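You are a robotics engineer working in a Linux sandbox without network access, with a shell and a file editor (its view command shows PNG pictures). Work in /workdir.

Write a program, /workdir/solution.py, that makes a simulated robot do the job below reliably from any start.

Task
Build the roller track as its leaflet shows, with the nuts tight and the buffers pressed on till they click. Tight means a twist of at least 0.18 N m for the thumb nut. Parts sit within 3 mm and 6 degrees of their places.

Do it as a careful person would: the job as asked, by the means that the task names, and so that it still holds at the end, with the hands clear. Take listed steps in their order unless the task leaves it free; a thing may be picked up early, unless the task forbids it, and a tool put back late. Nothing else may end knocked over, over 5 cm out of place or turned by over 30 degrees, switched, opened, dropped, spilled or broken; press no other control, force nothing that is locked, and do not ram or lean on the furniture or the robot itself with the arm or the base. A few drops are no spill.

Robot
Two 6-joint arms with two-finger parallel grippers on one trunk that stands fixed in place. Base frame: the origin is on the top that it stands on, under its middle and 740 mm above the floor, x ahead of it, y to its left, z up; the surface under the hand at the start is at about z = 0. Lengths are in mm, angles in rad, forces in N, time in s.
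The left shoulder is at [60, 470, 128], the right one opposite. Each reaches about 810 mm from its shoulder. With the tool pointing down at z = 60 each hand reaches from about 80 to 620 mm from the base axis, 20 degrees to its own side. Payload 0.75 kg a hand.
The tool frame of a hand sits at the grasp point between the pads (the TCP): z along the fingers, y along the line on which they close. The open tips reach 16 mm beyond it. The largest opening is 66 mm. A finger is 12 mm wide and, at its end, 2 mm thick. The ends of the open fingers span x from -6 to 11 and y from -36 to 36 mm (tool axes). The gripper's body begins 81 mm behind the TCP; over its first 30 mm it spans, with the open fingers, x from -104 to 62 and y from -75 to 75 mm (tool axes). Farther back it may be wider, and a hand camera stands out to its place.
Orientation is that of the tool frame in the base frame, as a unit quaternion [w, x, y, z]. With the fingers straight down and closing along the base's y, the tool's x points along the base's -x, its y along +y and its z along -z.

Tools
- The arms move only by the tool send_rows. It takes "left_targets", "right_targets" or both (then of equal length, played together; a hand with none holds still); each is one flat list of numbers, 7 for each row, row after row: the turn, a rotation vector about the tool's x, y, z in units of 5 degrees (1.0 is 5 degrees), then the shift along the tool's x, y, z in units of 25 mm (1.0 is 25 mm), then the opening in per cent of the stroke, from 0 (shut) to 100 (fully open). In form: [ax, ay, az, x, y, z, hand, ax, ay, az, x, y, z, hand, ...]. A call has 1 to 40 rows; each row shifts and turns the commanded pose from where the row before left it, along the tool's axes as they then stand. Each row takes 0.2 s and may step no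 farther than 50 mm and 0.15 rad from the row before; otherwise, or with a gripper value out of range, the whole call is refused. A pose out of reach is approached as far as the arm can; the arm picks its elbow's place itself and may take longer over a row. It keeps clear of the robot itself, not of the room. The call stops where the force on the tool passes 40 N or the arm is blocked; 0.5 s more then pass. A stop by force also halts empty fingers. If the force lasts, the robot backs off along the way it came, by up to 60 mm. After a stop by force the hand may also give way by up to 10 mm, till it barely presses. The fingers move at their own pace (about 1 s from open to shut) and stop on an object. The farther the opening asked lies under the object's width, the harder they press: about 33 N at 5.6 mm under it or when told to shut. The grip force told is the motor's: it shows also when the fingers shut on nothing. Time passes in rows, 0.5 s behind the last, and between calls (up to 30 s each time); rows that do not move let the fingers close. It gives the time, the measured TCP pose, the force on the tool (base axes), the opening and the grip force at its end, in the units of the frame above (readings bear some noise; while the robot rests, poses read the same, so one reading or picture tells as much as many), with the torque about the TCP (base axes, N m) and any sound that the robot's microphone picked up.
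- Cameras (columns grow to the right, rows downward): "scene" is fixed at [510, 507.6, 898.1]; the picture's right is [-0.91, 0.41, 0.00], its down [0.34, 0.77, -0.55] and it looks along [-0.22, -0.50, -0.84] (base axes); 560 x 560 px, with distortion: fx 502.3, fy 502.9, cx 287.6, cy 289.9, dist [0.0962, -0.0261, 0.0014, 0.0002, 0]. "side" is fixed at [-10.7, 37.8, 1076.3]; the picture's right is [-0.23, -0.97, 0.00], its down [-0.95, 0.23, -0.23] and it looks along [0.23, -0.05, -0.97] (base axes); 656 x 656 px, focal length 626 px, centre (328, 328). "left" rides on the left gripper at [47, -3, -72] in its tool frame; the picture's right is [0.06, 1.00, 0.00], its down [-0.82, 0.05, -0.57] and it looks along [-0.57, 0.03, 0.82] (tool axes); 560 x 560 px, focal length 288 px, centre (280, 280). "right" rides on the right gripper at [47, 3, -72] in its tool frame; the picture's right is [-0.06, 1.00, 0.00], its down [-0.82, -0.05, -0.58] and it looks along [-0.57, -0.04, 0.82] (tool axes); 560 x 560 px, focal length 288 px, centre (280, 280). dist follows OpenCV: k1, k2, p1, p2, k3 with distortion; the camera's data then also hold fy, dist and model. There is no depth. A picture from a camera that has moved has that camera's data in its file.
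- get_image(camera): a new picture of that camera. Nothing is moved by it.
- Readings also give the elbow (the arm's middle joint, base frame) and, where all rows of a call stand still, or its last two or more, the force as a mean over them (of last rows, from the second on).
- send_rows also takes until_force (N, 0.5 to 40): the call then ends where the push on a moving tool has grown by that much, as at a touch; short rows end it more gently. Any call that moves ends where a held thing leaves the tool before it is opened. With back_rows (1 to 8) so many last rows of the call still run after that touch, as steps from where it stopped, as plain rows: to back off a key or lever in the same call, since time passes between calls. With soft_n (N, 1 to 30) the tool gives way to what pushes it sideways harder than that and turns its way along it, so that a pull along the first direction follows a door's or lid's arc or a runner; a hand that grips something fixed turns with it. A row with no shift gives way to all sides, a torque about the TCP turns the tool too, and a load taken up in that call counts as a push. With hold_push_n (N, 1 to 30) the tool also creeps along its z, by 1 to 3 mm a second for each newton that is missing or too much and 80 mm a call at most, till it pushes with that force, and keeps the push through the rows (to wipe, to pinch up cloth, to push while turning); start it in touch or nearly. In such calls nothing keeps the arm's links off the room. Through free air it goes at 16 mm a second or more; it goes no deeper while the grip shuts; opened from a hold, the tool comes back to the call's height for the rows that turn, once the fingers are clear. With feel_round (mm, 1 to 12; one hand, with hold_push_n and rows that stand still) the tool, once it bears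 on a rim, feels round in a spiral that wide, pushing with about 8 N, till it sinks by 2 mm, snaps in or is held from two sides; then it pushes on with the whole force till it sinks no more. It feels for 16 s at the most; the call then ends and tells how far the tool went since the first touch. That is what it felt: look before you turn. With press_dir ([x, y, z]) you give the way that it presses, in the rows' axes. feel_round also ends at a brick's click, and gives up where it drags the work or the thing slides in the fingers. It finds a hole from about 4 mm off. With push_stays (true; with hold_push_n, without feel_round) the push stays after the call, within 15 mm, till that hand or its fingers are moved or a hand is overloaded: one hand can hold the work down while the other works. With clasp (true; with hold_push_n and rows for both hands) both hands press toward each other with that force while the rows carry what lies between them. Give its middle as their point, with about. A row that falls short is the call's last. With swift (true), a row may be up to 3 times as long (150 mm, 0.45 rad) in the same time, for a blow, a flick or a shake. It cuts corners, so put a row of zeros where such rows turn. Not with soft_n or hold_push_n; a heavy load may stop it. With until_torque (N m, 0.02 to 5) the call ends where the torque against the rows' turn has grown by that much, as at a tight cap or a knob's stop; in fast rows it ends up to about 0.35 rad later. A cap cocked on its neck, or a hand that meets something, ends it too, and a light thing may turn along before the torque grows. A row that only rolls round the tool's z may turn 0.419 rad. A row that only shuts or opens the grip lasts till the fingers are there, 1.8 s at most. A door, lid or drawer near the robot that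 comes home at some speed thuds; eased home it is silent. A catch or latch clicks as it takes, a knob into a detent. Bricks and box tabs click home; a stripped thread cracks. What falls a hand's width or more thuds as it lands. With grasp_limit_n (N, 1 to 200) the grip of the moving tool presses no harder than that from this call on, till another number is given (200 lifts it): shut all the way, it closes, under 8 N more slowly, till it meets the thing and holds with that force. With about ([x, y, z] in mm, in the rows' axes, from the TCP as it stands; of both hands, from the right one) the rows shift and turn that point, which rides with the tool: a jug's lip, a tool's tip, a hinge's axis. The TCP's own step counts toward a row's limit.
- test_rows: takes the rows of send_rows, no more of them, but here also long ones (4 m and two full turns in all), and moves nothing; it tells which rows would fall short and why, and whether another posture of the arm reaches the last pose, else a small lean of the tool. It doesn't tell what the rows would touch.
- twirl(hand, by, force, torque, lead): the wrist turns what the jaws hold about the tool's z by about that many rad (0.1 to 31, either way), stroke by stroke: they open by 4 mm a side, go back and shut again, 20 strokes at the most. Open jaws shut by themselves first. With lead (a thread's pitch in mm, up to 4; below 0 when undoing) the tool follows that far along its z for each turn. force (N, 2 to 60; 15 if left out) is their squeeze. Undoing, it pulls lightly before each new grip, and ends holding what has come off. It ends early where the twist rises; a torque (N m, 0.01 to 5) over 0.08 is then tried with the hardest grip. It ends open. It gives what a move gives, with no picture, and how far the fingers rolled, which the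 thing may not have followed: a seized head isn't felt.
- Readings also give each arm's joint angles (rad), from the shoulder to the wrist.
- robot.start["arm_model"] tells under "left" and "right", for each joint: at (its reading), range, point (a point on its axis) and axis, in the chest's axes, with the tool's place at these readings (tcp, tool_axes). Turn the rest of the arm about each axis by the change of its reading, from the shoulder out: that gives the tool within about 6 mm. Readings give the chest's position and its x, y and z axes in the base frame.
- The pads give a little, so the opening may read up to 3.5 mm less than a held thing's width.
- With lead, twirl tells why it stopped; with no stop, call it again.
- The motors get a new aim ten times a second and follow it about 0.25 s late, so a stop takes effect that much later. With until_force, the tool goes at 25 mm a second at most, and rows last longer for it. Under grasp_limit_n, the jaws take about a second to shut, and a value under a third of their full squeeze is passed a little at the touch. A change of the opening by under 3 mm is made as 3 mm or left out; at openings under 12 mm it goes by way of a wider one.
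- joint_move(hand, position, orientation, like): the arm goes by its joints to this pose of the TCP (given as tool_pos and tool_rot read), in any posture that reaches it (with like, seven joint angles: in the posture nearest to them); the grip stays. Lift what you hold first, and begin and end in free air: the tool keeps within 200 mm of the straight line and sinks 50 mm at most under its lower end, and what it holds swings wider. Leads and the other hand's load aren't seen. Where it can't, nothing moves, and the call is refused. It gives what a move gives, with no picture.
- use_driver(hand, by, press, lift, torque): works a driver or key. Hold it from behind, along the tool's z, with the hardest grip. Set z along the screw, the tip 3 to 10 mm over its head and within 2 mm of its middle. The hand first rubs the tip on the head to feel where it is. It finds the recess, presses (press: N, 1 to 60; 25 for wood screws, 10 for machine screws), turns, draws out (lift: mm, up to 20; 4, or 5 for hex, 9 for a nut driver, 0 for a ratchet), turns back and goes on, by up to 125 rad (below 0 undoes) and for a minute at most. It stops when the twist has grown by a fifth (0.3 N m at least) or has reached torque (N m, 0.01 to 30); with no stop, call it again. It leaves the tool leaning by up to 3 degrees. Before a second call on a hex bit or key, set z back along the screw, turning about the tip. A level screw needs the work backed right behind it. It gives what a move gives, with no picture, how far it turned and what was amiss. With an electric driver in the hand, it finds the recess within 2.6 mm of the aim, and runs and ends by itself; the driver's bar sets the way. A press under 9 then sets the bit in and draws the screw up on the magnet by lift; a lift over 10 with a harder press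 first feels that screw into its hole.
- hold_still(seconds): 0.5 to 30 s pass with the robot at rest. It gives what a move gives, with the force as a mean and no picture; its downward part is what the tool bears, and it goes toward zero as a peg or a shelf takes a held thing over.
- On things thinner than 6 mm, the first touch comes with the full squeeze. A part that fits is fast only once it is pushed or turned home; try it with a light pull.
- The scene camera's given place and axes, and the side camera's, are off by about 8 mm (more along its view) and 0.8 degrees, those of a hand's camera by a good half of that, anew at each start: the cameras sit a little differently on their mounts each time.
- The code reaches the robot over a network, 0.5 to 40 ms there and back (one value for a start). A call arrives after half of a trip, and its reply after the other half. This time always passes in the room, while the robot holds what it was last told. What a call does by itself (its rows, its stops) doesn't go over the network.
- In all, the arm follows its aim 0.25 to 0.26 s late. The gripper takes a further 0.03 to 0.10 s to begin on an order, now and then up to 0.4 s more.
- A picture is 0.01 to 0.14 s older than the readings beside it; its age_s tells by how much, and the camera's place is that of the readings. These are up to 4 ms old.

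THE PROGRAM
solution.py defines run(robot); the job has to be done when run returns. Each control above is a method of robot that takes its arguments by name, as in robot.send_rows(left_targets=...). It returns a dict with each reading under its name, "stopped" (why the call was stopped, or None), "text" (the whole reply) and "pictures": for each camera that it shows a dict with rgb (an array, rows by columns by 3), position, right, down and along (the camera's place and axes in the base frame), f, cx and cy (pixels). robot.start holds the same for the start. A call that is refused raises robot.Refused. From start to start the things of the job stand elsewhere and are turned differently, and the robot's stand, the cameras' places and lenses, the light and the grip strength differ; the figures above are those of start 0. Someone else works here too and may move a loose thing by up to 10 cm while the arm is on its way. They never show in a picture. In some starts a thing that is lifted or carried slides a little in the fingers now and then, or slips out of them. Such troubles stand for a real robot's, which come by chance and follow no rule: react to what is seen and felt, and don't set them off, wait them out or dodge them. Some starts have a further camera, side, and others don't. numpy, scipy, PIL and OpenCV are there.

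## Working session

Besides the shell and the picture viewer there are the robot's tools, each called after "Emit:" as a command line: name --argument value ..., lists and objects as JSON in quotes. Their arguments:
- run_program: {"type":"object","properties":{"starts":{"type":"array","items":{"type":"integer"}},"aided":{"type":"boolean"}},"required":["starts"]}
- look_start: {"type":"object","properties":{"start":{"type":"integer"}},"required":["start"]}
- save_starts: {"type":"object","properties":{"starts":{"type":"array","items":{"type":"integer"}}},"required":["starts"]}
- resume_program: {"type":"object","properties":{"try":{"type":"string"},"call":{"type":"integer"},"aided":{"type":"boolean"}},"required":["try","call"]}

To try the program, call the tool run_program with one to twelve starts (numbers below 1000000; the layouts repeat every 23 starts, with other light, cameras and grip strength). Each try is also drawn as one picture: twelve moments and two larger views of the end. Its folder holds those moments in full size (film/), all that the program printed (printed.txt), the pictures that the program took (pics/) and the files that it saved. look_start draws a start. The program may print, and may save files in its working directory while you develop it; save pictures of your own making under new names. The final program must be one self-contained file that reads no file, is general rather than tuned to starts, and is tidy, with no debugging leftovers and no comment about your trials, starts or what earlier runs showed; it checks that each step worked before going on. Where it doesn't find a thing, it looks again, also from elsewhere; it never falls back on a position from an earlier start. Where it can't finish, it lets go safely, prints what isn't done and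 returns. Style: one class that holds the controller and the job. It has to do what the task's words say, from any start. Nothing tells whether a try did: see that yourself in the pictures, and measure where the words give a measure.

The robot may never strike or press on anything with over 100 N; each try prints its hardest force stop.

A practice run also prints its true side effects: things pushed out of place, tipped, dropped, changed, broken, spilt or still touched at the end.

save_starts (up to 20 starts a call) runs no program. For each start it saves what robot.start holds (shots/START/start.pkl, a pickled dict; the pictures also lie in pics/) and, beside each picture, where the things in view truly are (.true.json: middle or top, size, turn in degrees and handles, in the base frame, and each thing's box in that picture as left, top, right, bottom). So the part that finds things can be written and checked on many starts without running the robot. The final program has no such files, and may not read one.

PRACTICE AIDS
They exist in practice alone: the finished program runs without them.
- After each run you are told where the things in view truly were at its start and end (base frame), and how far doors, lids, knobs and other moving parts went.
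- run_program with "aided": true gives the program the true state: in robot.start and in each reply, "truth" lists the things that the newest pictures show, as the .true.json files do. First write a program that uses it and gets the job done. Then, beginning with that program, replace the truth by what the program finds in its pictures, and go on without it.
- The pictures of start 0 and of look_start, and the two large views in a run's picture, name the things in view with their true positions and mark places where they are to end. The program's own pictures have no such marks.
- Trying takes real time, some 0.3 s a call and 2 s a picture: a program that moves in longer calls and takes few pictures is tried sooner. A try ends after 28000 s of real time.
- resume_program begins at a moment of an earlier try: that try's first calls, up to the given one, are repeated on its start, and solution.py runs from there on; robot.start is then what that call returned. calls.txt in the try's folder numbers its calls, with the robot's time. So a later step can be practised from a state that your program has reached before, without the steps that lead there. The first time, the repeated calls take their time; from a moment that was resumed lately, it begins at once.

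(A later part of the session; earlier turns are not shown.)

```bash
cd /workdir/dev; cat src/3_vision.py
```

```text
# -------------------------------------------------------------------------------------------------------- vision

def make_view(picture, camera, gap, wood):
    """Prepare a hand camera's picture, given the camera's pose on the tool, the fingers' gap and the table's hue."""
    rgb = picture["rgb"].astype(np.float32)
    level = np.median(rgb[::8, ::8].sum(2)) / 3 + 10
    soft = cv2.GaussianBlur(np.log(rgb + 0.25 * level), (0, 0), 0.7)
    dx, dy = cv2.Sobel(soft, -1, 1, 0) / 8, cv2.Sobel(soft, -1, 0, 1) / 8
    tensor = np.dstack([(dx * dx - dy * dy).sum(2), 2 * (dx * dy).sum(2), (dx * dx + dy * dy).sum(2)])
    tensor = cv2.GaussianBlur(tensor, (0, 0), 0.9)
    view = Record(image=cv2.GaussianBlur(rgb / level, (0, 0), 0.6), slopes=tensor[..., :2] / (tensor[..., 2:] + 9e-4),
                  focal=picture["f"], centre=np.array([picture["cx"], picture["cy"]]) - 0.5)
    view.wood, view.colours = colours(rgb, wood)
    gripper = np.zeros(rgb.shape[:2], np.uint8)
    gripper[-35:] = 1
    for hull in finger_hulls(gap) if gap is not None else ():
        cv2.fillConvexPoly(gripper, cv2.convexHull(project(view, apply(inv(camera), hull)).astype(np.int32)), 1)
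    view.free = cv2.dilate(gripper, np.ones((7, 7), np.uint8)) == 0
    return view


def colours(rgb, wood):
    """The hue of the table's wood, found anew if it is None, and a mask for each colour, judged against it."""
    red, green, blue = np.log(cv2.GaussianBlur(rgb, (0, 0), 0.8) + 3).transpose(2, 0, 1)
    red, blue = red - green, blue - green
    if wood is None:
        brown = (abs(red - 0.25) < 0.2) & (abs(blue + 0.42) < 0.25) & (green > 3.6)
        wood = [np.median(plane[brown]) for plane in (red, green, blue)] if brown.mean() > 0.05 else (0.22, 4.4, -0.35)
    red, blue = red - wood[0], blue - wood[2]
    cool = blue - red
    table = (abs(cool) < 0.2) & (abs(red) < 0.12) & (green > wood[1] - 0.9)
    light = green - (np.median(green[table]) if table.mean() > 0.05 else wood[1])
    return wood, {"yellow": (blue < -0.38) & (red < 0.18 - 0.2 * blue), "orange": (blue < -0.3) & (red > 0.3),
                  "red": (red > 0.5) & (blue > -0.4), "blue": cool > 1.15, "slate": (cool > 0.5) & (light > -1.3),
                  "black": (light < -0.75) & (cool > 0.2) | (light < -1.3),
                  "grey": (cool > 0.27) & (cool < 1) & (light > -0.75),
                  "white": (cool > 0.27) & (cool < 0.85) & (light > -0.25), "wood": table}


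def project(view, points):
    return points[..., :2] / np.maximum(points[..., 2:], 1e-3) * view.focal + view.centre


def sample(image, pixels, border=cv2.BORDER_CONSTANT):
    return cv2.remap(image, pixels.astype(np.float32), None, cv2.INTER_LINEAR, borderMode=border)


def lookup(mask, pixels):
    """A mask's values at pixels; False at the picture's border and beyond."""
    index = np.rint(pixels.clip(0, len(mask) - 1)).astype(int)
    return mask[index[..., 1], index[..., 0]] & (index.min(-1) >= 3) & (index.max(-1) < len(mask) - 3)


def in_sight(view, points, others):
    """Which points, in the camera's axes, are in the picture and hidden neither by the fingers nor by others."""
    seen = (points[:, 2] > 15) & lookup(view.free, project(view, points))
    for shape, pose in others:
        back = inv(pose)
        seen[seen] = ~hidden(shape, apply(back, points[seen]), back[:3, 3], 0.8)
    return seen


def visible_edges(view, shape, pose, others):
    """The edge points that show when the shape has this pose in the camera's axes, with their pixels, their
    normals in the picture and how a twist of the shape moves them along those normals."""
    eye = inv(pose)[:3, 3]
    points, ways = [shape.points], [shape.ways]
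    for axis, middle, radius, half, count in shape.drums:
        along = np.eye(3)[axis]
        toward = (eye - middle) * (1 - along)
        near = min(radius / norm(toward), 1)
        toward = toward / norm(toward)
        for side in (1, -1) if count else ():
            rim = middle + radius * (near * toward + side * np.sqrt(1 - near ** 2) * np.cross(along, toward))
            points.append(rim + np.outer(np.linspace(-half, half, count + 2)[1:-1], along))
            ways.append(np.tile(along, (count, 1)))
    if shape.fillet:
        height, radius, rounding, count = shape.fillet
        out = np.array([spin[:3, 0] for spin in spins(Z, count)])
        slope = np.arctan((radius - out @ eye) / (eye[2] - height))
        out, slope = out[slope > 0], slope[slope > 0, None]
        points.append(out * (radius + rounding * np.cos(slope)) + Z * (height + rounding * np.sin(slope)))
        ways.append(np.cross(Z, out))
    points, ways = np.vstack(points), np.vstack(ways)
    placed = apply(pose, points)
    pixels = project(view, placed)
    tangents = project(view, apply(pose, points + 0.1 * ways)) - pixels
    lengths = norm(tangents, axis=1)
    keep = lengths * placed[:, 2] > 0.025 * view.focal
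    keep[keep] = in_sight(view, placed[keep], others)
    keep[keep] = ~hidden(shape, points[keep], eye, -0.25)
    points, placed, normals = points[keep], placed[keep], tangents[keep, ::-1] * (1, -1) / lengths[keep, None]
    pull = np.c_[normals, -(normals * placed[:, :2]).sum(1) / placed[:, 2]] * view.focal / placed[:, 2:] @ pose[:3, :3]
    return Record(points=points, pixels=pixels[keep], normals=normals, motion=np.c_[pull, np.cross(points, pull)])


def edge_offsets(view, edges, reach):
    """Along each normal, where the three strongest edges of the picture lie and how much they count."""
    steps = np.arange(-reach - 1.5, reach + 1.6, 0.5)
    pixels = edges.pixels[:, None] + steps[:, None] * edges.normals[:, None]
    along = edges.normals[:, None, ::-1] * (1, -1)
    profile = sum(sample(view.image, pixels + along * k, cv2.BORDER_REPLICATE) for k in (-1, 0, 1)) / 3
    change = norm(profile[:, 2:] - profile[:, :-2], axis=2)
    before, here, after = change[:, :-2], change[:, 1:-1], change[:, 2:]
    peak = (here > before) & (here >= after) & lookup(view.free, pixels[:, 2:-2])
    offsets = steps[2:-2] + peak * 0.25 * (before - after) / np.minimum(before - 2 * here + after, -1e-9)
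    strength = peak * here / (norm(profile[:, 2:-2], axis=2) + 0.4)
    best = np.argsort(-strength, 1)[:, :3]
    strength, offsets = np.take_along_axis(strength, best, 1), np.take_along_axis(offsets, best, 1)
    return offsets, strength ** 2 / (strength ** 2 + 0.025 ** 2) * np.sqrt(strength / (strength[:, :1] + 1e-9))


def refine(view, shape, guess, doubt, start, others=(), rounds=((5, 2.5), (3, 1.2), (2, 0.7))):
    """Pull a shape's edges from a start onto those of the picture, held by a guess with the covariance doubt."""
    fit, hold = Record(pose=start, score=0., count=0, information=np.zeros((6, 6))), inv(doubt)
    for reach, width in rounds:
        edges = visible_edges(view, shape, fit.pose, others)
        if len(edges.points) < 6:
            return Record(pose=start, score=0., count=0, information=np.zeros((6, 6)))
        offsets, strength = edge_offsets(view, edges, reach)
        step, drift, scale = np.zeros(6), untwist(inv(guess) @ fit.pose), max(width, 1) ** -2
        for _ in range(6):
            weights = strength * np.exp(-0.5 * ((offsets - (edges.motion @ step)[:, None]) / width) ** 2)
            weights = weights / (weights.sum(1, keepdims=True) + 0.25) * scale
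            information = (edges.motion.T * weights.sum(1)) @ edges.motion
            step = np.linalg.solve(information + hold, edges.motion.T @ (weights * offsets).sum(1) - hold @ drift)
        score = (strength * np.exp(-0.5 * (offsets - (edges.motion @ step)[:, None]) ** 2)).max(1).mean()
        fit = Record(pose=fit.pose @ twist(step), score=score, count=len(edges.points), information=information)
    return fit


def locate(view, shape, guess, doubt, others=(), tries=600):
    """The best fit of a shape near a guess: a random search on the directions of edges, then refinement."""
    edges, random = visible_edges(view, shape, guess, others), np.random.default_rng(0)
    if len(edges.points) < 6:
        return refine(view, shape, guess, doubt, guess, others)
    chosen = random.permutation(len(edges.points))[:240]
    across, down = edges.normals[chosen].T
    wanted, root = np.c_[across ** 2 - down ** 2, 2 * across * down].astype(np.float32), np.linalg.cholesky(doubt)
    variances, axes = np.linalg.eigh(2 * root.T @ edges.motion.T @ edges.motion @ root / len(edges.points))
    reach, root, slopes = np.sqrt(variances.clip(1e-9)), root @ axes, view.slopes * view.free[..., None]

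    def merit(trials, blur):
        twists = trials.reshape(-1, 6) @ root.T
        turned = edges.points[chosen] @ Rotation.from_rotvec(twists[:, 3:]).as_matrix().transpose(0, 2, 1)
        found = sample(cv2.GaussianBlur(slopes, (0, 0), blur), project(view, apply(guess, turned + twists[:, None, :3])))
        return (found * wanted).sum(2).mean(1).reshape(trials.shape[:-1]) * np.exp(-(trials ** 2).sum(-1) / 150)

    blur = float(np.clip(reach.max() / 5, 1, 4))
    trials = random.normal(size=(tries, 6))
    trials, best = trials[np.argsort(-merit(trials, blur))], []
    while len(trials) and len(best) < 20:
        best.append(trials[0])
        trials = trials[norm((trials - trials[0]) * reach, axis=1) > 1.5 * blur]
    best = np.array(best)
    for width in np.maximum(blur * np.array([1, 0.8, 0.6, 0.5, 0.3, 0.3]), 0.7):
        trials = best[:, None] + random.normal(size=(len(best), 40, 6)) * np.minimum(0.5, 0.7 * width / reach)
        trials[:, 0] = best
        merits = merit(trials, width)
        best = trials[np.arange(len(best)), merits.argmax(1)][np.argsort(-merits.max(1))[:max(3, len(best) * 3 // 4)]]
    fits = [refine(view, shape, guess, doubt, guess @ twist(root @ trial), others) for trial in (np.zeros(6), *best)]
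    return max(fits, key=lambda fit: fit.score * min(fit.count, len(edges.points) * 0.8)
               * np.exp(-norm(np.linalg.solve(root, untwist(inv(guess) @ fit.pose))) ** 2 / 300))


def relocate(view, shape, guess, doubt, others):
    """Like locate, but a shape that has plainly moved farther than the doubt allows is found too."""
    near, far = locate(view, shape, guess, doubt, others), locate(view, shape, guess, 16 * doubt, others, 2500)
    return far if far.score > near.score + 0.04 and far.count > 0.7 * near.count else near


def colour_share(view, kind, pose, others):
    """The share of a part's visible skin that has its colour, at this pose in the camera's axes."""
    points = apply(pose, kind.skin)
    points = points[in_sight(view, points, others)]
    return lookup(view.colours[kind.colour], project(view, points)).mean() if len(points) > 1 else 0.


def hole_evidence(view, pose, others):
    """How plainly a view shows that a buffer at this pose has its hole in the end where it should be, from -1 to 1."""
    eye = inv(pose)[:3, 3]
    face, circle = 20 * np.sign(eye[2]) * Z, np.array([spin[:3, 0] for spin in spins(Z, 16)])
    points = apply(pose, [circle * radius + face for radius in (1, 2.2, 6, 7.2)]).reshape(-1, 3)
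    if not in_sight(view, points, others).all():
        return 0.
    middle, rim = sample(view.image, project(view, points).reshape(2, -1, 2)).sum(2).mean(1) + 0.02
    slant, span = abs(eye[2] - face[2]) / norm(eye - face), norm(eye - face)
    return (np.clip((0.7 - middle / rim) / 0.25, -1, 1) * -np.sign(eye[2]) * np.clip((slant - 0.3) / 0.3, 0, 1)
            * min(1, 250 / span) ** 2)


MAP_CORNER, MAP_STEP = np.array([-80., -760]), 2.
MAP = np.stack(np.meshgrid(np.arange(440), np.arange(640)), -1) * MAP_STEP + MAP_CORNER


def from_above(view, colour, heights):
    """Maps of the table: where something of this colour may stand at all these heights, and what the view covers."""
    filled = covered = cv2.circle(np.zeros(MAP.shape[:2], np.uint8),
                                  ((view.pose[:2, 3] - MAP_CORNER) / MAP_STEP).astype(int).tolist(),
                                  int(1.5 * view.pose[2, 3] / MAP_STEP), 1, -1) > 0
    lens = np.c_[np.eye(3, 2) * view.focal, [*view.centre, 1]] @ inv(view.pose)[:3]
    masks = np.dstack([view.colours[colour], view.free]).astype(np.float32)
    for height in heights:
        plane = lens @ np.c_[np.eye(4, 2) * MAP_STEP, [*MAP_CORNER, height, 1]]
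        seen = cv2.warpPerspective(masks, plane, MAP.shape[1::-1], flags=cv2.INTER_LINEAR | cv2.WARP_INVERSE_MAP)
        filled, covered = filled & (seen[..., 0] > 0.4), covered & (seen[..., 1] > 0.9)
    return filled & covered, covered


def blobs(filled, size):
    """Poses on the table for the patches of a map that could be all or most of an outline of this size."""
    poses = []
    filled = cv2.morphologyEx(filled.astype(np.uint8), cv2.MORPH_OPEN, np.ones((1 + size[1] // 14 * 2,) * 2, np.uint8)
                              ) if size[0] > 100 else filled.astype(np.uint8)
    for contour in cv2.findContours(filled, cv2.RETR_EXTERNAL, cv2.CHAIN_APPROX_SIMPLE)[0]:
        middle, sides, angle = cv2.minAreaRect(contour)
        width, length = (np.sort(sides) + 1) * MAP_STEP
        if 0.55 * size[0] < length < 1.15 * size[0] + 12 and 0.4 * size[1] < width < 1.5 * size[1] + 8:
            heading = turn(Z * (angle + 90 * (sides[0] < sides[1])) * DEG)
            pose, missing = shift(*(MAP_CORNER + np.array(middle) * MAP_STEP), 0) @ heading, (size[0] - length) / 2
            poses += [pose @ shift(x, 0, 0) for x in ((-missing, missing) if missing > 8 else (0,))]
    return poses


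def frame_guesses(view, count=4):
    """Where the frame may be, from its three slate crossbars with bare wood between them."""
    slate, wood = (from_above(view, colour, (20,))[0][::2, ::2].astype(np.float32) for colour in ("slate", "wood"))
    step, found = 2 * MAP_STEP, []
    x, y = np.meshgrid(*[np.arange(-46, 47) * step] * 2)
    for angle in np.arange(0, 180, 4) * DEG:
        along, across = x * np.cos(angle) + y * np.sin(angle), y * np.cos(angle) - x * np.sin(angle)
        inside = (abs(across) < 62) & (abs(along) < 156)
        bars = inside & ((abs(along) < 18) | (abs(along) > 120))
        match = cv2.filter2D(slate - wood, -1, (2. * bars - 1. * (inside & ~bars)).astype(np.float32),
                             borderType=cv2.BORDER_CONSTANT)
        _, best, _, place = cv2.minMaxLoc(match)
        found.append((best, shift(*(MAP_CORNER + np.array(place) * step), 0) @ turn(Z * angle)))
    poses = []
    for _, pose in sorted(found, key=lambda entry: -entry[0]):
        if all(norm(pose[:, 3] - other[:, 3]) > 25 or abs(pose[:, 0] @ other[:, 0]) < 0.98 for other in poses):
            poses.append(pose)
    return [pose @ flip @ shift(4.7, 0, 0) for pose in poses[:count] for flip in spins(Z, 2)]
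```

```bash
cd /workdir/dev; cat src/4_motion.py
```

```text
# ------------------------------------------------------------------------------------------------------- the job

class TrackBuilder:
    """Drives both arms and does the job. A step that goes wrong raises RuntimeError and is tried anew."""

    def __init__(self, robot):
        self.robot, self.reading = robot, robot.start
        self.arms = {hand: Record(aim=self.joints(hand), slack=np.zeros(6), gap=STROKE, load=None, wood=None,
                                  mount=CAMERA[hand], mount_doubt=np.diag([4, 4, 4, 0.015, 0.015, 0.015]) ** 2)
                     for hand in SIDE}
        self.errors, self.mishaps = np.zeros(39), (RuntimeError, robot.Refused)
        self.frame, self.parts, self.clicked = None, [], False
        self.attempt, self.failures, self.frame_lost = None, [], False
        self.fixtures = {"robot": (ROBOT, np.eye(4)), "walls": (walls(-585, 690), np.eye(4)),
                         "leaflet": (solid(boxes=[((0, -400, 0), (4, 250, 305))]), shift(500, 0, 0) @ LEAFLET_LEAN),
                         "unseen": (solid(boxes=[((-100, -800, 0), (800, 800, 128))]), np.eye(4))}
        self.adopt(self.errors)

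    # ---- where the arms are

    def joints(self, hand):
        """The joint angles as read, made finer with the pose that is read beside them."""
        joints = np.delete(self.reading[hand + "_joint angles"], 2)
        pose, weights = forward(hand, joints), np.repeat([1 / 0.15, 1 / 0.0012], 3)
        read = Rotation.from_quat(np.roll(self.reading[hand + "_tool_rot"], -1))
        miss = np.r_[self.reading[hand + "_tool_pos"] - pose[:3, 3],
                     (read * Rotation.from_matrix(pose[:3, :3].T)).as_rotvec()]
        effect = jacobian(hand, joints) * weights[:, None]
        return joints + np.linalg.solve(effect.T @ effect + np.eye(6) / 0.0007 ** 2, effect.T @ (miss * weights))

    def model(self, hand, errors):
        """An arm's joint offsets, its camera's pose on the tool and the error of its stand."""
        own, foot = errors[:36].reshape(2, 18)[int(hand == "right")], shift(SHOULDER[hand] - 48 * Z)
        return own[:6], twist(own[6:12]) @ self.arms[hand].mount, foot @ twist(own[12:]) @ inv(foot)

    def adopt(self, errors):
        self.errors = errors
        for hand, arm in self.arms.items():
            arm.offsets, arm.camera, arm.stand = self.model(hand, errors)

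    def tool(self, hand, joints=None):
        """Where the tool truly is, now or at these joint readings."""
        arm = self.arms[hand]
        return arm.stand @ forward(hand, (self.joints(hand) if joints is None else joints) + arm.offsets)

    def posture(self, hand, pose):
        """The joint readings at which the tool truly has this pose."""
        return inverse(hand, inv(self.arms[hand].stand) @ pose) - self.arms[hand].offsets

    def room(self, hand, pose):
        """How far a pose is within reach, as an angle; below zero it is out of reach or too near the arm's foot."""
        joints = self.posture(hand, pose)
        body = pose[:3, 3] - 100 * pose[:3, 2] - SHOULDER[hand]
        out = norm(body[:2])
        foot = 166 + 22 * abs(pose[:2, 1] @ body[:2]) / out - 0.3 * max(body[2] + 10, 0)
        return min(joint_room(joints), joint_room(joints + self.arms[hand].offsets) + 0.05, (out - foot) / 100)

    # ---- what is in the way

    def things(self, *without):
        """Shapes and poses of all that stands on the table."""
        lying = [part for part in self.parts
                 if part.hand is None and not part.lost and all(part is not other for other in without)]
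        return ([(FRAME, self.frame)] * (self.frame is not None) + list(self.fixtures.values())
                + [(part.kind.shape, self.place(part)) for part in lying]
                + [part.holder for part in self.parts if part.holder])

    def place(self, part):
        if part.hand:
            return self.tool(part.hand) @ part.grip
        return part.pose if part.seat is None else self.frame @ part.seat

    def put(self, part, pose):
        """Note where a part lies; one that lies on the frame goes where the frame goes."""
        local = inv(self.frame) @ pose
        riding = (abs(local[:2, 3]) < (168, 87)).all() and local[2, 3] > 30
        part.pose, part.seat, part.hand = pose, local if riding else None, None

    def body(self, hand, joints, gap, load=None):
        """Balls that cover the gripper, the forearm and a load, in the base frame."""
        balls = gripper_balls(round(gap))
        if load is not None:
            balls = np.r_[balls, carried(load.grip, load.kind.balls)]
        pose, _, points = chain(hand, joints + self.arms[hand].offsets)
        forearm = np.c_[np.linspace(points[3], points[2], 6)[1:], [42, 42, 42, 55, 76]]
        return np.r_[carried(self.arms[hand].stand @ pose, balls), forearm]

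    def gauge(self, hand, gap, load=None, without=(), alone=False):
        """A function that tells how far a posture keeps from the table, the things on it and the other arm."""
        things = [(shape, inv(pose)) for shape, pose in self.things(*without)]
        other = self.body(OTHER[hand], self.joints(OTHER[hand]), self.reading[OTHER[hand] + "_grip_width"])

        def clearance(joints):
            balls = self.body(hand, joints, gap, load)
            elbow = chain(hand, joints)[2][2]
            upper_arm = np.c_[np.linspace(SHOULDER[hand], elbow, 6)[:4], [50] * 4]
            gaps = [balls[:, 2]] + [distance(shape, apply(back, balls[:, :3])) for shape, back in things]
            return min((np.min(gaps, 0) - balls[:, 3]).min(), apart(balls[:-5], upper_arm),
                       np.inf if alone else apart(balls, other))

        return clearance

    # ---- moving

    def call(self, control, **arguments):
        self.reading = getattr(self.robot, control)(**arguments)
        self.clicked = self.clicked or any("heard" in line and ("snap" in line or "click" in line)
                                           for line in self.reading["text"].splitlines())
        return self.reading["stopped"]

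    def send(self, hand, aims, gap=None, rest=0, **options):
        """Aim the joints at these angles, a row for each, then rest for some rows.

        Tells whether a twist that was asked for ended the call. Any other stop is a mishap.
        """
        arm = self.arms[hand]
        arm.gap = arm.gap if gap is None else min(gap, STROKE)
        aims = [arm.aim, *aims]
        poses = [forward(hand, aim) for aim in aims]
        steps = [untwist(inv(one) @ two) for one, two in zip(poses, poses[1:])] + [np.zeros(6)] * rest
        rows = np.round([[*step[3:] / (5 * DEG), *step[:3] / 25, arm.gap / STROKE * 100] for step in steps], 7)
        for change in np.diff(aims, axis=0):
            arm.slack = np.clip(arm.slack + change / PLAY, -1, 1)
        arm.aim = aims[-1]
        for piece in np.array_split(rows, -(-len(rows) // 40)):
            stopped = self.call("send_rows", **{hand + "_targets": piece.ravel().tolist()}, **options)
            if stopped or "out of reach" in self.reading["text"]:
                arm.aim, arm.slack = self.joints(hand), np.zeros(6)
                if "until_torque" in options and "torque grew" in self.reading["text"]:
                    return True
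                raise RuntimeError(f"the {hand} arm was stopped: {stopped or 'out of reach'}")
        return False

    def roll(self, hand, angle, step=0.4, **options):
        """Turn the tool about its own axis by the last joint alone; clockwise is positive when it points down."""
        aim = self.arms[hand].aim
        aims = np.linspace(aim, aim + SIDE[hand] * angle * LAST_JOINT, int(abs(angle) / step) + 2)
        return self.send(hand, aims[1:], **options)

    def feel(self, hand):
        """Press down lightly and feel round in a small spiral, till what the hand holds sinks."""
        self.ease(hand)
        self.call("send_rows", **{hand + "_targets": [0] * 7}, hold_push_n=6, feel_round=2,
                  press_dir=(-forward(hand, self.joints(hand))[2, :3]).tolist())
        self.arms[hand].slack = np.zeros(6)
        self.rebase(hand)

    def rebase(self, hand):
        """In free air the aim leads the joints by their friction alone; this keeps errors from adding up."""
        arm = self.arms[hand]
        arm.aim = self.joints(hand) + SAG + arm.slack * PLAY

    def ease(self, hand):
        """Take off the push with which the arm bears on something."""
        arm, now = self.arms[hand], self.joints(hand)
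        lag = np.clip(arm.aim - now, SAG - PLAY, SAG + PLAY)
        if abs(arm.aim - now - lag).max() > 0.003:
            self.send(hand, np.linspace(arm.aim, now + lag, 3)[1:])
            arm.slack = (lag - SAG) / PLAY

    def line(self, hand, start, end, step=10.):
        """Postures along the straight way between two poses, without the first."""
        way = untwist(inv(start) @ end)
        count = int(max(norm(way[:3]), 250 * norm(way[3:])) / step) + 1
        return [self.posture(hand, between(start, end, k / count)) for k in range(1, count + 1)]

    def move(self, hand, target, point=PAD, step=15.):
        """Take a point of the tool precisely to its place at a pose nearby.

        Each joint is led by the lag that friction gives it. Where a joint would have to turn back by a hair,
        which it does unevenly, it stays and the others make up for it.
        """
        arm, now = self.arms[hand], self.joints(hand)
        path = np.array(self.line(hand, self.tool(hand), target, step))
        need, options = path[-1] - now, []
        effect = jacobian(hand, now, point) * np.array([1, 1, 0.35, 60, 60, 70])[:, None]
        for free in grid(*[(1, 0)] * 6):
            change = free * np.linalg.lstsq(effect * free, effect @ need, rcond=1e-4)[0]
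            lead = free * (np.sign(change) - arm.slack) * PLAY * 0.8
            options.append((norm(effect @ (change - need)) ** 2 + norm(0.22 * effect * lead) ** 2, change, lead))
        _, change, lead = min(options, key=lambda option: option[0])
        aims = np.clip(arm.aim - now, SAG - PLAY - 0.012, SAG + PLAY + 0.012) + lead + [now, *(path + change - need)]
        self.send(hand, [*aims[1:-1], 0.25 * aims[-2] + 0.75 * aims[-1], aims[-1]] if abs(need).max() > 0.015
                  else aims[-1:])
        turned = self.joints(hand) - now
        arm.slack = np.where((abs(turned) > 0.001) & (turned * change > 0), np.sign(turned), arm.slack)

    def settle(self, hand, target, point=PAD, within=0.45, span=20.):
        """Move till a point of the tool, and what reaches a span beyond it, is within so many mm over its place."""
        for _ in range(8):
            self.move(hand, target, point)
            error = target @ inv(self.tool(hand))
            miss = apply(target, point) - apply(self.tool(hand), point)
            if norm([*miss[:2], span * error[1, 0]]) < within and -within - 1 < miss[2] < within + 2.5:
                break
        return miss

    def route(self, hand, target, gap, load):
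        """Legs of postures that lead to a pose clear of everything, with a wide margin if that can be had."""
        gauge = self.gauge(hand, gap, load)
        clearance = functools.lru_cache(None)(lambda joints: gauge(np.array(joints)))

        def exits(joints):
            pose, ways = self.tool(hand, joints), [[[joints]]]
            for lift in (20, 45, 80, 120):
                for end in (shift(Z * lift) @ pose, pose @ shift(Z * -lift))[:1 + (load is None)]:
                    leg = [joints, *self.line(hand, pose, end)]
                    if min(map(joint_room, leg)) > -0.03:
                        ways.append([leg])
            return ways + [[*way, sweep(way[0][-1], way[0][-1] + share * (np.r_[joints[0], high, joints[5]] - way[0][-1]))]
                           for way in ways[:3] for high, share in ((RAISED, 0.3), (RAISED, 0.6), (RAISED, 1), (TUCKED, 1))]

        def clear(path, first, last):
            index = 0
            while index < len(path):
                spare = clearance(tuple(path[index])) - min(margin, first + margin / 7 * index - 2.5,
                                                            last + margin / 7 * (len(path) - 1 - index) - 2.5)
                if spare < 0:
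                    return False
                index += 1 + int(spare / 15)
            return True

        start, goal = self.joints(hand), self.posture(hand, target)
        first, last = gauge(start), gauge(goal)
        for margin in (15, 9, 4):
            outs = [way for way in exits(start) if clear(np.vstack(way), first, np.inf)]
            ins = [way for way in exits(goal) if clear(np.vstack(way), last, np.inf)]
            routes = [[*out, sweep(out[-1][-1], back[-1][-1]), *[leg[::-1] for leg in back[::-1]]]
                      for out in outs for back in ins]
            for legs in sorted(routes, key=lambda legs: sum(map(len, legs))):
                if clear(np.vstack(legs), first, last):
                    return legs
        raise RuntimeError(f"the {hand} arm has no clear way")

    def travel(self, hand, target, gap=None):
        """Go to a pose by a way that is clear."""
        arm = self.arms[hand]
        width = arm.load.kind.width if arm.load else max(arm.gap, gap or 0)
        legs = self.route(hand, target, width, arm.load)
        self.ease(hand)
        self.send(hand, [legs[0][0] + HIGH, *(aim + HIGH for leg in legs for aim in paced(hand, leg))], gap)
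        self.rebase(hand)

    def park(self, hand):
        resting = np.r_[0.15, RAISED, 0]
        if abs(self.joints(hand) - resting).max() > 0.1:
            self.travel(hand, self.tool(hand, resting))
```

```bash
cd /workdir/dev; cat src/5_finding.py
```

```text
    # ---- calibration

    def look(self, hand, masked=True):
        arm = self.arms[hand]
        picture = self.robot.get_image(camera=hand)["pictures"][hand]
        view = make_view(picture, arm.camera, self.reading[hand + "_grip_width"] if masked else None, arm.wood)
        view.hand, view.joints = hand, self.joints(hand)
        view.pose = self.tool(hand) @ arm.camera
        return view

    def find_mount(self, hand):
        """Find the camera's place on the hand from the fingers' edges at two openings."""
        arm = self.arms[hand]
        pose, doubt = inv(arm.mount), arm.mount_doubt
        for gap in (STROKE, 30):
            self.send(hand, [], gap, rest=1)
            view, outline = self.look(hand, masked=False), finger_outline(self.reading[hand + "_grip_width"])
            fit = locate(view, outline, pose, doubt, tries=3000)
            fit = refine(view, outline, pose, doubt, fit.pose, rounds=((2, 0.6), (2, 0.5)))
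            if fit.score > 0.7:
                pose, doubt = fit.pose, inv(inv(doubt) + 2 * fit.information)
        arm.mount, arm.mount_doubt = inv(pose), doubt + np.diag([0.1, 0.05, 0.15, 5e-4, 5e-4, 5e-4]) ** 2
        self.adopt(self.errors)
        self.send(hand, [], STROKE, rest=1)

    def expect(self, view, frame):
        """The frame's pose in a view by the present errors, and how it changes with each of them."""
        def predict(errors):
            offsets, camera, stand = self.model(view.hand, errors)
            return (inv(stand @ forward(view.hand, view.joints + offsets) @ camera)
                    @ frame @ twist([*errors[36:38], 0, 0, 0, errors[38]]))

        pose = predict(self.errors)
        return pose, np.transpose([untwist(inv(pose) @ predict(self.errors + 1e-4 * one)) / 1e-4 for one in np.eye(39)])

    def adjust(self, views, frame):
        """Fit both arms' errors and the frame's place to all views of it. Gives their covariance."""
        prior = np.diag(([0.02, 0.015, 0.015, 0.06, 0.025, 0.06] + [1] * 6 + [1.5] * 3 + [0.007] * 3) * 2
                        + [25, 25, 0.1]) ** 2
        prior[6:12, 6:12], prior[24:30, 24:30] = self.arms["left"].mount_doubt, self.arms["right"].mount_doubt
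        for settled in (False, False, True):
            information, pull = inv(prior), -inv(prior) @ self.errors
            for view in views:
                pose, effect = self.expect(view, frame)
                miss = untwist(inv(pose) @ view.fit.pose)
                weight = inv(inv(view.fit.information + 1e-6 * np.eye(6)) + spread([0.15] * 3 + [6e-4] * 3, inv(pose)))
                weight /= max(1, settled * miss @ weight @ miss / 15)
                information += effect.T @ weight @ effect
                pull += effect.T @ weight @ miss
            self.adopt(self.errors + np.linalg.solve(information, pull))
        self.frame = frame @ twist([*self.errors[36:38], 0, 0, 0, self.errors[38]])
        return inv(information)

    def vantage(self, hand, point, yaw, pitch, roll, away):
        """A pose from which the camera sees a point, as near to the asked one as the arm reaches safely."""
        clearance, home = self.gauge(hand, STROKE), (np.array([250, -300 * SIDE[hand], 0]) - point) * (1, 1, 0)
        changes = grid(range(0, 300, 15), range(0, 40, 8), range(0, 80, 20), range(-150, 151, 50))
        for back, less, rise, swing in changes[np.argsort(abs(changes) @ (1, 3, 1.5, 2), kind="stable")]:
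            pose = turn(Z * (yaw + swing) * DEG) @ turn(Y * (pitch - less) * DEG) @ turn(X * roll * DEG) @ DOWN
            pose = shift(point + home / norm(home) * back + Z * rise) @ pose @ shift(0.42 * away, 0, -0.9 * away)
            if self.room(hand, pose) > 0.02 and clearance(self.posture(hand, pose)) > 10:
                return pose
        raise RuntimeError(f"the {hand} arm can't get a view")

    def heading(self, hand, point):
        return np.arctan2(*(point - SHOULDER[hand])[1::-1]) / DEG

    def spot_frame(self, view, error):
        """Search a whole view for the frame; error is how far off the camera's pose may be, in mm."""
        fits = []
        for guess in frame_guesses(view):
            pose = inv(view.pose) @ guess
            doubt = spread([8, 8, 0.1, 1e-3, 1e-3, 0.04], np.eye(4)) + spread([error] * 3 + [error / 170] * 3, inv(pose))
            fits.append(locate(view, FRAME, pose, doubt, tries=3000))
        return max((fit for fit in fits if fit.score > 0.72 and fit.count > 150), key=lambda fit: fit.score, default=None)

    def find_frame(self, hands, error):
        for hand, point, yaw in itertools.product(hands, ((230, -40), (200, 60), (260, -140)), (0, 40)):
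            self.park(OTHER[hand])
            self.travel(hand, self.vantage(hand, np.r_[point, 40], yaw * SIDE[hand], 25, 0, 210), STROKE)
            view = self.look(hand)
            fit = self.spot_frame(view, error)
            if fit:
                return upright(view.pose @ fit.pose)
        raise RuntimeError("the frame can't be found")

    def calibrate(self):
        """Learn each arm's true geometry from eight views of the frame. Gives the views, or None if they disagree."""
        frame = self.find_frame(("right", "left"), 5)
        views, self.errors[36:] = [], 0
        doubt = self.adjust(views, frame)
        for hand in ("right", "left"):
            self.park(OTHER[hand])
            side, middle = SIDE[hand], self.frame[:3, 3] + 40 * Z
            out = self.heading(hand, middle) * side
            for yaw, pitch, roll, away, beyond in (
                    (0, 30, 0, 200, -30), (-20, 5, 15, 130, -40), (10, 20, 25, 130, 40), (out - 60, 20, 10, 150, -70),
                    (out, 25, 0, 190, 0), (out, 0, 0, 130, -20), (out + 50, 10, -15, 140, -50),
                    (out + 50, 20, 25, 130, 30)):
                self.travel(hand, self.vantage(hand, middle + Y * beyond * side, yaw * side, pitch, roll * side, away))
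                self.send(hand, [], rest=1)
                view = self.look(hand)
                pose, effect = self.expect(view, frame)
                fit = locate(view, FRAME, pose, 1.5 * effect @ doubt @ effect.T + np.diag([0.3] * 3 + [1e-3] * 3) ** 2,
                             tries=3000)
                view.fit = refine(view, FRAME, fit.pose, 100 * np.eye(6), fit.pose, rounds=((3, 1), (2, 0.6)))
                if view.fit.score > 0.72:
                    views.append(view)
                    doubt = self.adjust(views, frame)
            if sum(view.hand == hand for view in views) < 6:
                return None
        for view in views:
            view.pose = self.tool(view.hand, view.joints) @ self.arms[view.hand].camera
        for hand, arm in self.arms.items():
            arm.wood = np.median([view.wood for view in views if view.hand == hand], 0)
        return views

    # ---- finding the parts

    def assembly(self):
        """The frame with what is fitted to it, as one shape. A roller's ends tell nothing, as it slides lengthwise."""
        return joined([(FRAME, np.eye(4))] + [(ROLLER_SIDES if "roller" in part.name else part.kind.shape, part.seat)
                                              for part in self.parts if part.done])

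    def blockers(self, view, without=None, loose=False):
        """Shapes that may hide something in a view, posed in the camera's axes: all, or all but the assembly."""
        things = [(grown(part.kind.shape, 2.5 if part.hand else 0), self.place(part)) for part in self.parts
                  if part is not without and not part.lost and not (loose and part.done)]
        if not loose:
            things += [(FRAME, self.frame)] + [part.holder for part in self.parts if part.holder]
        return [(shape, inv(view.pose) @ pose) for shape, pose in things]

    def fit_part(self, view, name, pose, sigmas, without=None):
        """Fit a part near a pose that is known to these deviations along and about the base's axes."""
        kind, others = KINDS[name], self.blockers(view, without)
        if name in HOLDERS and not (without and without.holder) and pose[2, 3] < kind.rests[0][1] + 3:
            others.append((HOLDERS[name], inv(view.pose) @ pose))
        fit = (relocate if without else locate)(view, kind.shape, inv(view.pose) @ pose,
                                                spread(sigmas, inv(facing(pose))), others)
        share = 0.35 if without and fit.score > 0.8 else 0.7
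        fit.good = fit.score > 0.62 and fit.count >= 24 and colour_share(view, kind, fit.pose, others) > share
        fit.evidence = hole_evidence(view, fit.pose, others) if name == "buffer" else 0.
        fit.range, fit.pose = norm(fit.pose[:3, 3]), view.pose @ fit.pose
        return fit

    def weigh(self, part, fits):
        """Add up what fits tell about a buffer's two ends, and turn it round if they speak for that."""
        part.evidence += sum(fit.evidence * (fit.pose[:3, 2] @ part.pose[:3, 2]) for fit in fits)
        if part.evidence < 0:
            part.evidence = -part.evidence
            self.put(part, part.pose @ END_OVER)

    def fits_there(self, kind, pose, without=None):
        """Whether a part could be at a pose without running into what is known."""
        balls = apply(pose, kind.balls[:, :3])
        return all((distance(shape, apply(inv(at), balls)) - kind.balls[:, 3]).min() > -5
                   for shape, at in self.things(without) if shape is not TRAY and (without is None or not without.holder
                                                                                   or shape is not without.holder[0]))

    def sightings(self, view, name, rests, without=None):
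        """All good fits in a view of a kind of part that lies in one of these ways, and isn't something else."""
        kind, fits = KINDS[name], []
        for lying, height, size, heights in rests:
            for spot in blobs(from_above(view, kind.colour, heights)[0], size):
                pose = shift(Z * height) @ spot @ lying
                if self.on_table(pose[:3, 3]) and self.fits_there(kind, pose, without):
                    swing = np.clip(3 / size[0], 0.02, 0.1) if size[0] > size[1] else 1e-3
                    fits.append(self.fit_part(view, name, pose, [3, 3, 0.6, 0.004, 0.004, swing], without))
        return [fit for fit in fits if fit.good]

    def on_table(self, point):
        shape, pose = self.fixtures["leaflet"]
        local = apply(inv(pose), point)
        return point[0] > -40 and point[1] < 420 and not (local[0] > -5 and abs(local[1]) < 215 and shape is LEAFLET)

    def find_leaflet(self, views):
        """Fit the leaflet's board, starting from where its white foot meets the table."""
        fits = []
        for view in views:
            white = from_above(view, "white", (0,))[0] & (MAP[..., 0] > 470) & (MAP[..., 0] < 620)
            white = cv2.morphologyEx(white.astype(np.uint8), cv2.MORPH_OPEN, np.ones((9, 2), np.uint8)) > 0
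            white &= abs(MAP[..., 1] + 90) < 300
            rows = np.flatnonzero(white.any(1))
            if len(rows) > 60:
                foot = MAP[rows, white[rows].argmax(1)]
                for y in (foot[:, 1].min() + 215, foot[:, 1].max() - 215):
                    pose = shift(np.percentile(foot[:, 0], 30), y, 0) @ LEAFLET_LEAN
                    fit = locate(view, LEAFLET, inv(view.pose) @ pose,
                                 spread([5, 10, 0.5, 0.003, 0.01, 0.04], inv(facing(pose))), self.blockers(view),
                                 tries=1500)
                    fits.append((fit.score * min(fit.count, 80) * (fit.score > 0.6), view.pose @ fit.pose))
        merit, pose = max(fits, key=lambda entry: entry[0], default=(0, None))
        if merit > 25:
            self.fixtures["leaflet"] = LEAFLET, pose

    def find_walls(self, views):
        """The walls to the right and ahead stand where the table's wood is last seen."""
        wood, covered = np.sum([from_above(view, "wood", (0,)) for view in views], 0)
        right = MAP[:, 0, 1][wood[:, 150:].sum(1) > 0.4 * covered[:, 150:].sum(1) + 20].min(initial=-585)
        ahead = MAP[0, :, 0][wood[:220].sum(0) > 0.4 * covered[:220].sum(0) + 10].max(initial=690)
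        self.fixtures["walls"] = walls(right, ahead), np.eye(4)

    def glance(self, point, yaw=0, pitch=18, away=215):
        """A view from well above of the table round a point, by the hand that is nearer or is carrying something."""
        point = np.r_[point[:2], 0]
        hand = min(SIDE, key=lambda hand: (self.arms[hand].load is None, norm(point - SHOULDER[hand])))
        self.park(OTHER[hand])
        self.travel(hand, self.vantage(hand, point, self.heading(hand, point) + yaw, pitch, 0, away),
                    None if self.arms[hand].load else STROKE)
        return self.look(hand)

    def take_stock(self, views):
        """List the parts that these views show. Tells whether they are all there."""
        self.parts = []
        self.fixtures.pop("tray", None)
        unseen = self.fixtures.pop("unseen")
        for name in sorted(KINDS, key=lambda name: -KINDS[name].rests[0][2][0]):
            fits = [fit for view in views for fit in self.sightings(view, name, KINDS[name].rests)]
            for _ in range(KINDS[name].count):
                if fits:
                    groups = [[fit for fit in fits if norm(fit.pose[:, 3] - one.pose[:, 3]) < 14] for one in fits]
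                    group = max(groups, key=lambda group: sum(fit.score - 0.5 for fit in group))
                    best = max(group, key=lambda fit: fit.score * min(fit.count, 60) ** 0.3 / fit.range ** 0.2)
                    part = new_part(name, best.pose)
                    self.weigh(part, group)
                    self.parts.append(part)
                    fits = [fit for fit in fits if distance(KINDS[name].shape,
                                                            apply(inv(best.pose), fit.pose[None, :3, 3]))[0] > 4]
        racked = [part.pose for part in self.parts if "roller" in part.name and part.pose[2, 3] > 18]
        if racked:
            self.fixtures["tray"] = TRAY, shift(*np.mean(racked, 0)[:2, 3], 0) @ facing(upright(racked[0]))
        self.fixtures["unseen"] = unseen
        return len(self.parts) == sum(kind.count for kind in KINDS.values())

    def survey(self, views):
        """Look over the table till all parts are found, from other sides where some are missing."""
        for yaw in (0, 60, -60):
            views += [self.glance(point, yaw) for point in LOOKOUTS]
            self.find_leaflet(views)
            self.find_walls(views)
            if self.take_stock(views):
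                break
        del self.fixtures["unseen"]

    def search(self, part):
        """Look for a part that isn't where it was: first there, then all over the table."""
        last = self.place(part)[:2, 3]
        points = sorted(LOOKOUTS, key=lambda point: norm(point - last))
        for point, yaw in [(last, 0), (last, 50), *((point, yaw) for yaw in (0, -50) for point in points)]:
            view = self.glance(point, yaw)
            fits = self.sightings(view, part.name, part.kind.rests + part.kind.falls, part)
            if point is last:
                fits.append(self.fit_part(view, part.name, self.place(part), [2, 2, 2, 0.03, 0.03, 0.03], part))
            best = max((fit for fit in fits if fit.good), key=lambda fit: fit.score, default=None)
            if best:
                part.lost, part.evidence = False, 0.
                self.put(part, best.pose)
                self.weigh(part, [best])
                if part.holder and abs(best.pose[2, 3] - part.holder[1][2, 3]) < 4:
                    part.holder = part.holder[0], best.pose
                return
        raise LookupError(f"the {part.name} can't be found")

    def find_hole(self, part):
        """Look at a buffer from several sides, till it is plain which end has the hole."""
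        point = part.pose[:3, 3]
        ahead = point - min(SHOULDER.values(), key=lambda shoulder: norm(point - shoulder))
        along = (np.arctan2(*part.pose[1::-1, 2]) - np.arctan2(*ahead[1::-1])) / DEG
        yaws = sorted((along + np.array([0, 180, 30, 210, -30, 150]) + 180) % 360 - 180, key=abs)
        for yaw in yaws[::2] + yaws[1::2]:
            if part.evidence < 0.7:
                view = self.glance(point, yaw, -8, 150)
                if in_sight(view, apply(inv(view.pose) @ part.pose, part.kind.skin), self.blockers(view, part)).all():
                    self.sense_part(view, part)

    def search_frame(self):
        """Look for the frame from above, all round where it was."""
        for yaw in (0, 50, -50):
            view = self.glance(self.frame[:2, 3], yaw)
            steps = sorted(grid(*[range(-100, 101, 25)] * 2, [0]), key=norm)
            guesses = [upright(self.frame) @ shift(step) for step in steps]
            for guess in (guesses[0], *frame_guesses(view), *guesses[1:]):
                pose = inv(view.pose) @ guess
                doubt = spread([10, 10, 0.1, 2e-4, 2e-4, 0.08], np.eye(4)) + spread([0.6] * 3 + [0.003] * 3, inv(pose))
                fit = locate(view, self.assembly(), pose, doubt, self.blockers(view, loose=True), tries=3000)
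                if fit.score > 0.72 and fit.count > 100:
                    self.frame, self.frame_lost = view.pose @ fit.pose, False
                    return
        raise LookupError("the frame can't be found")
```

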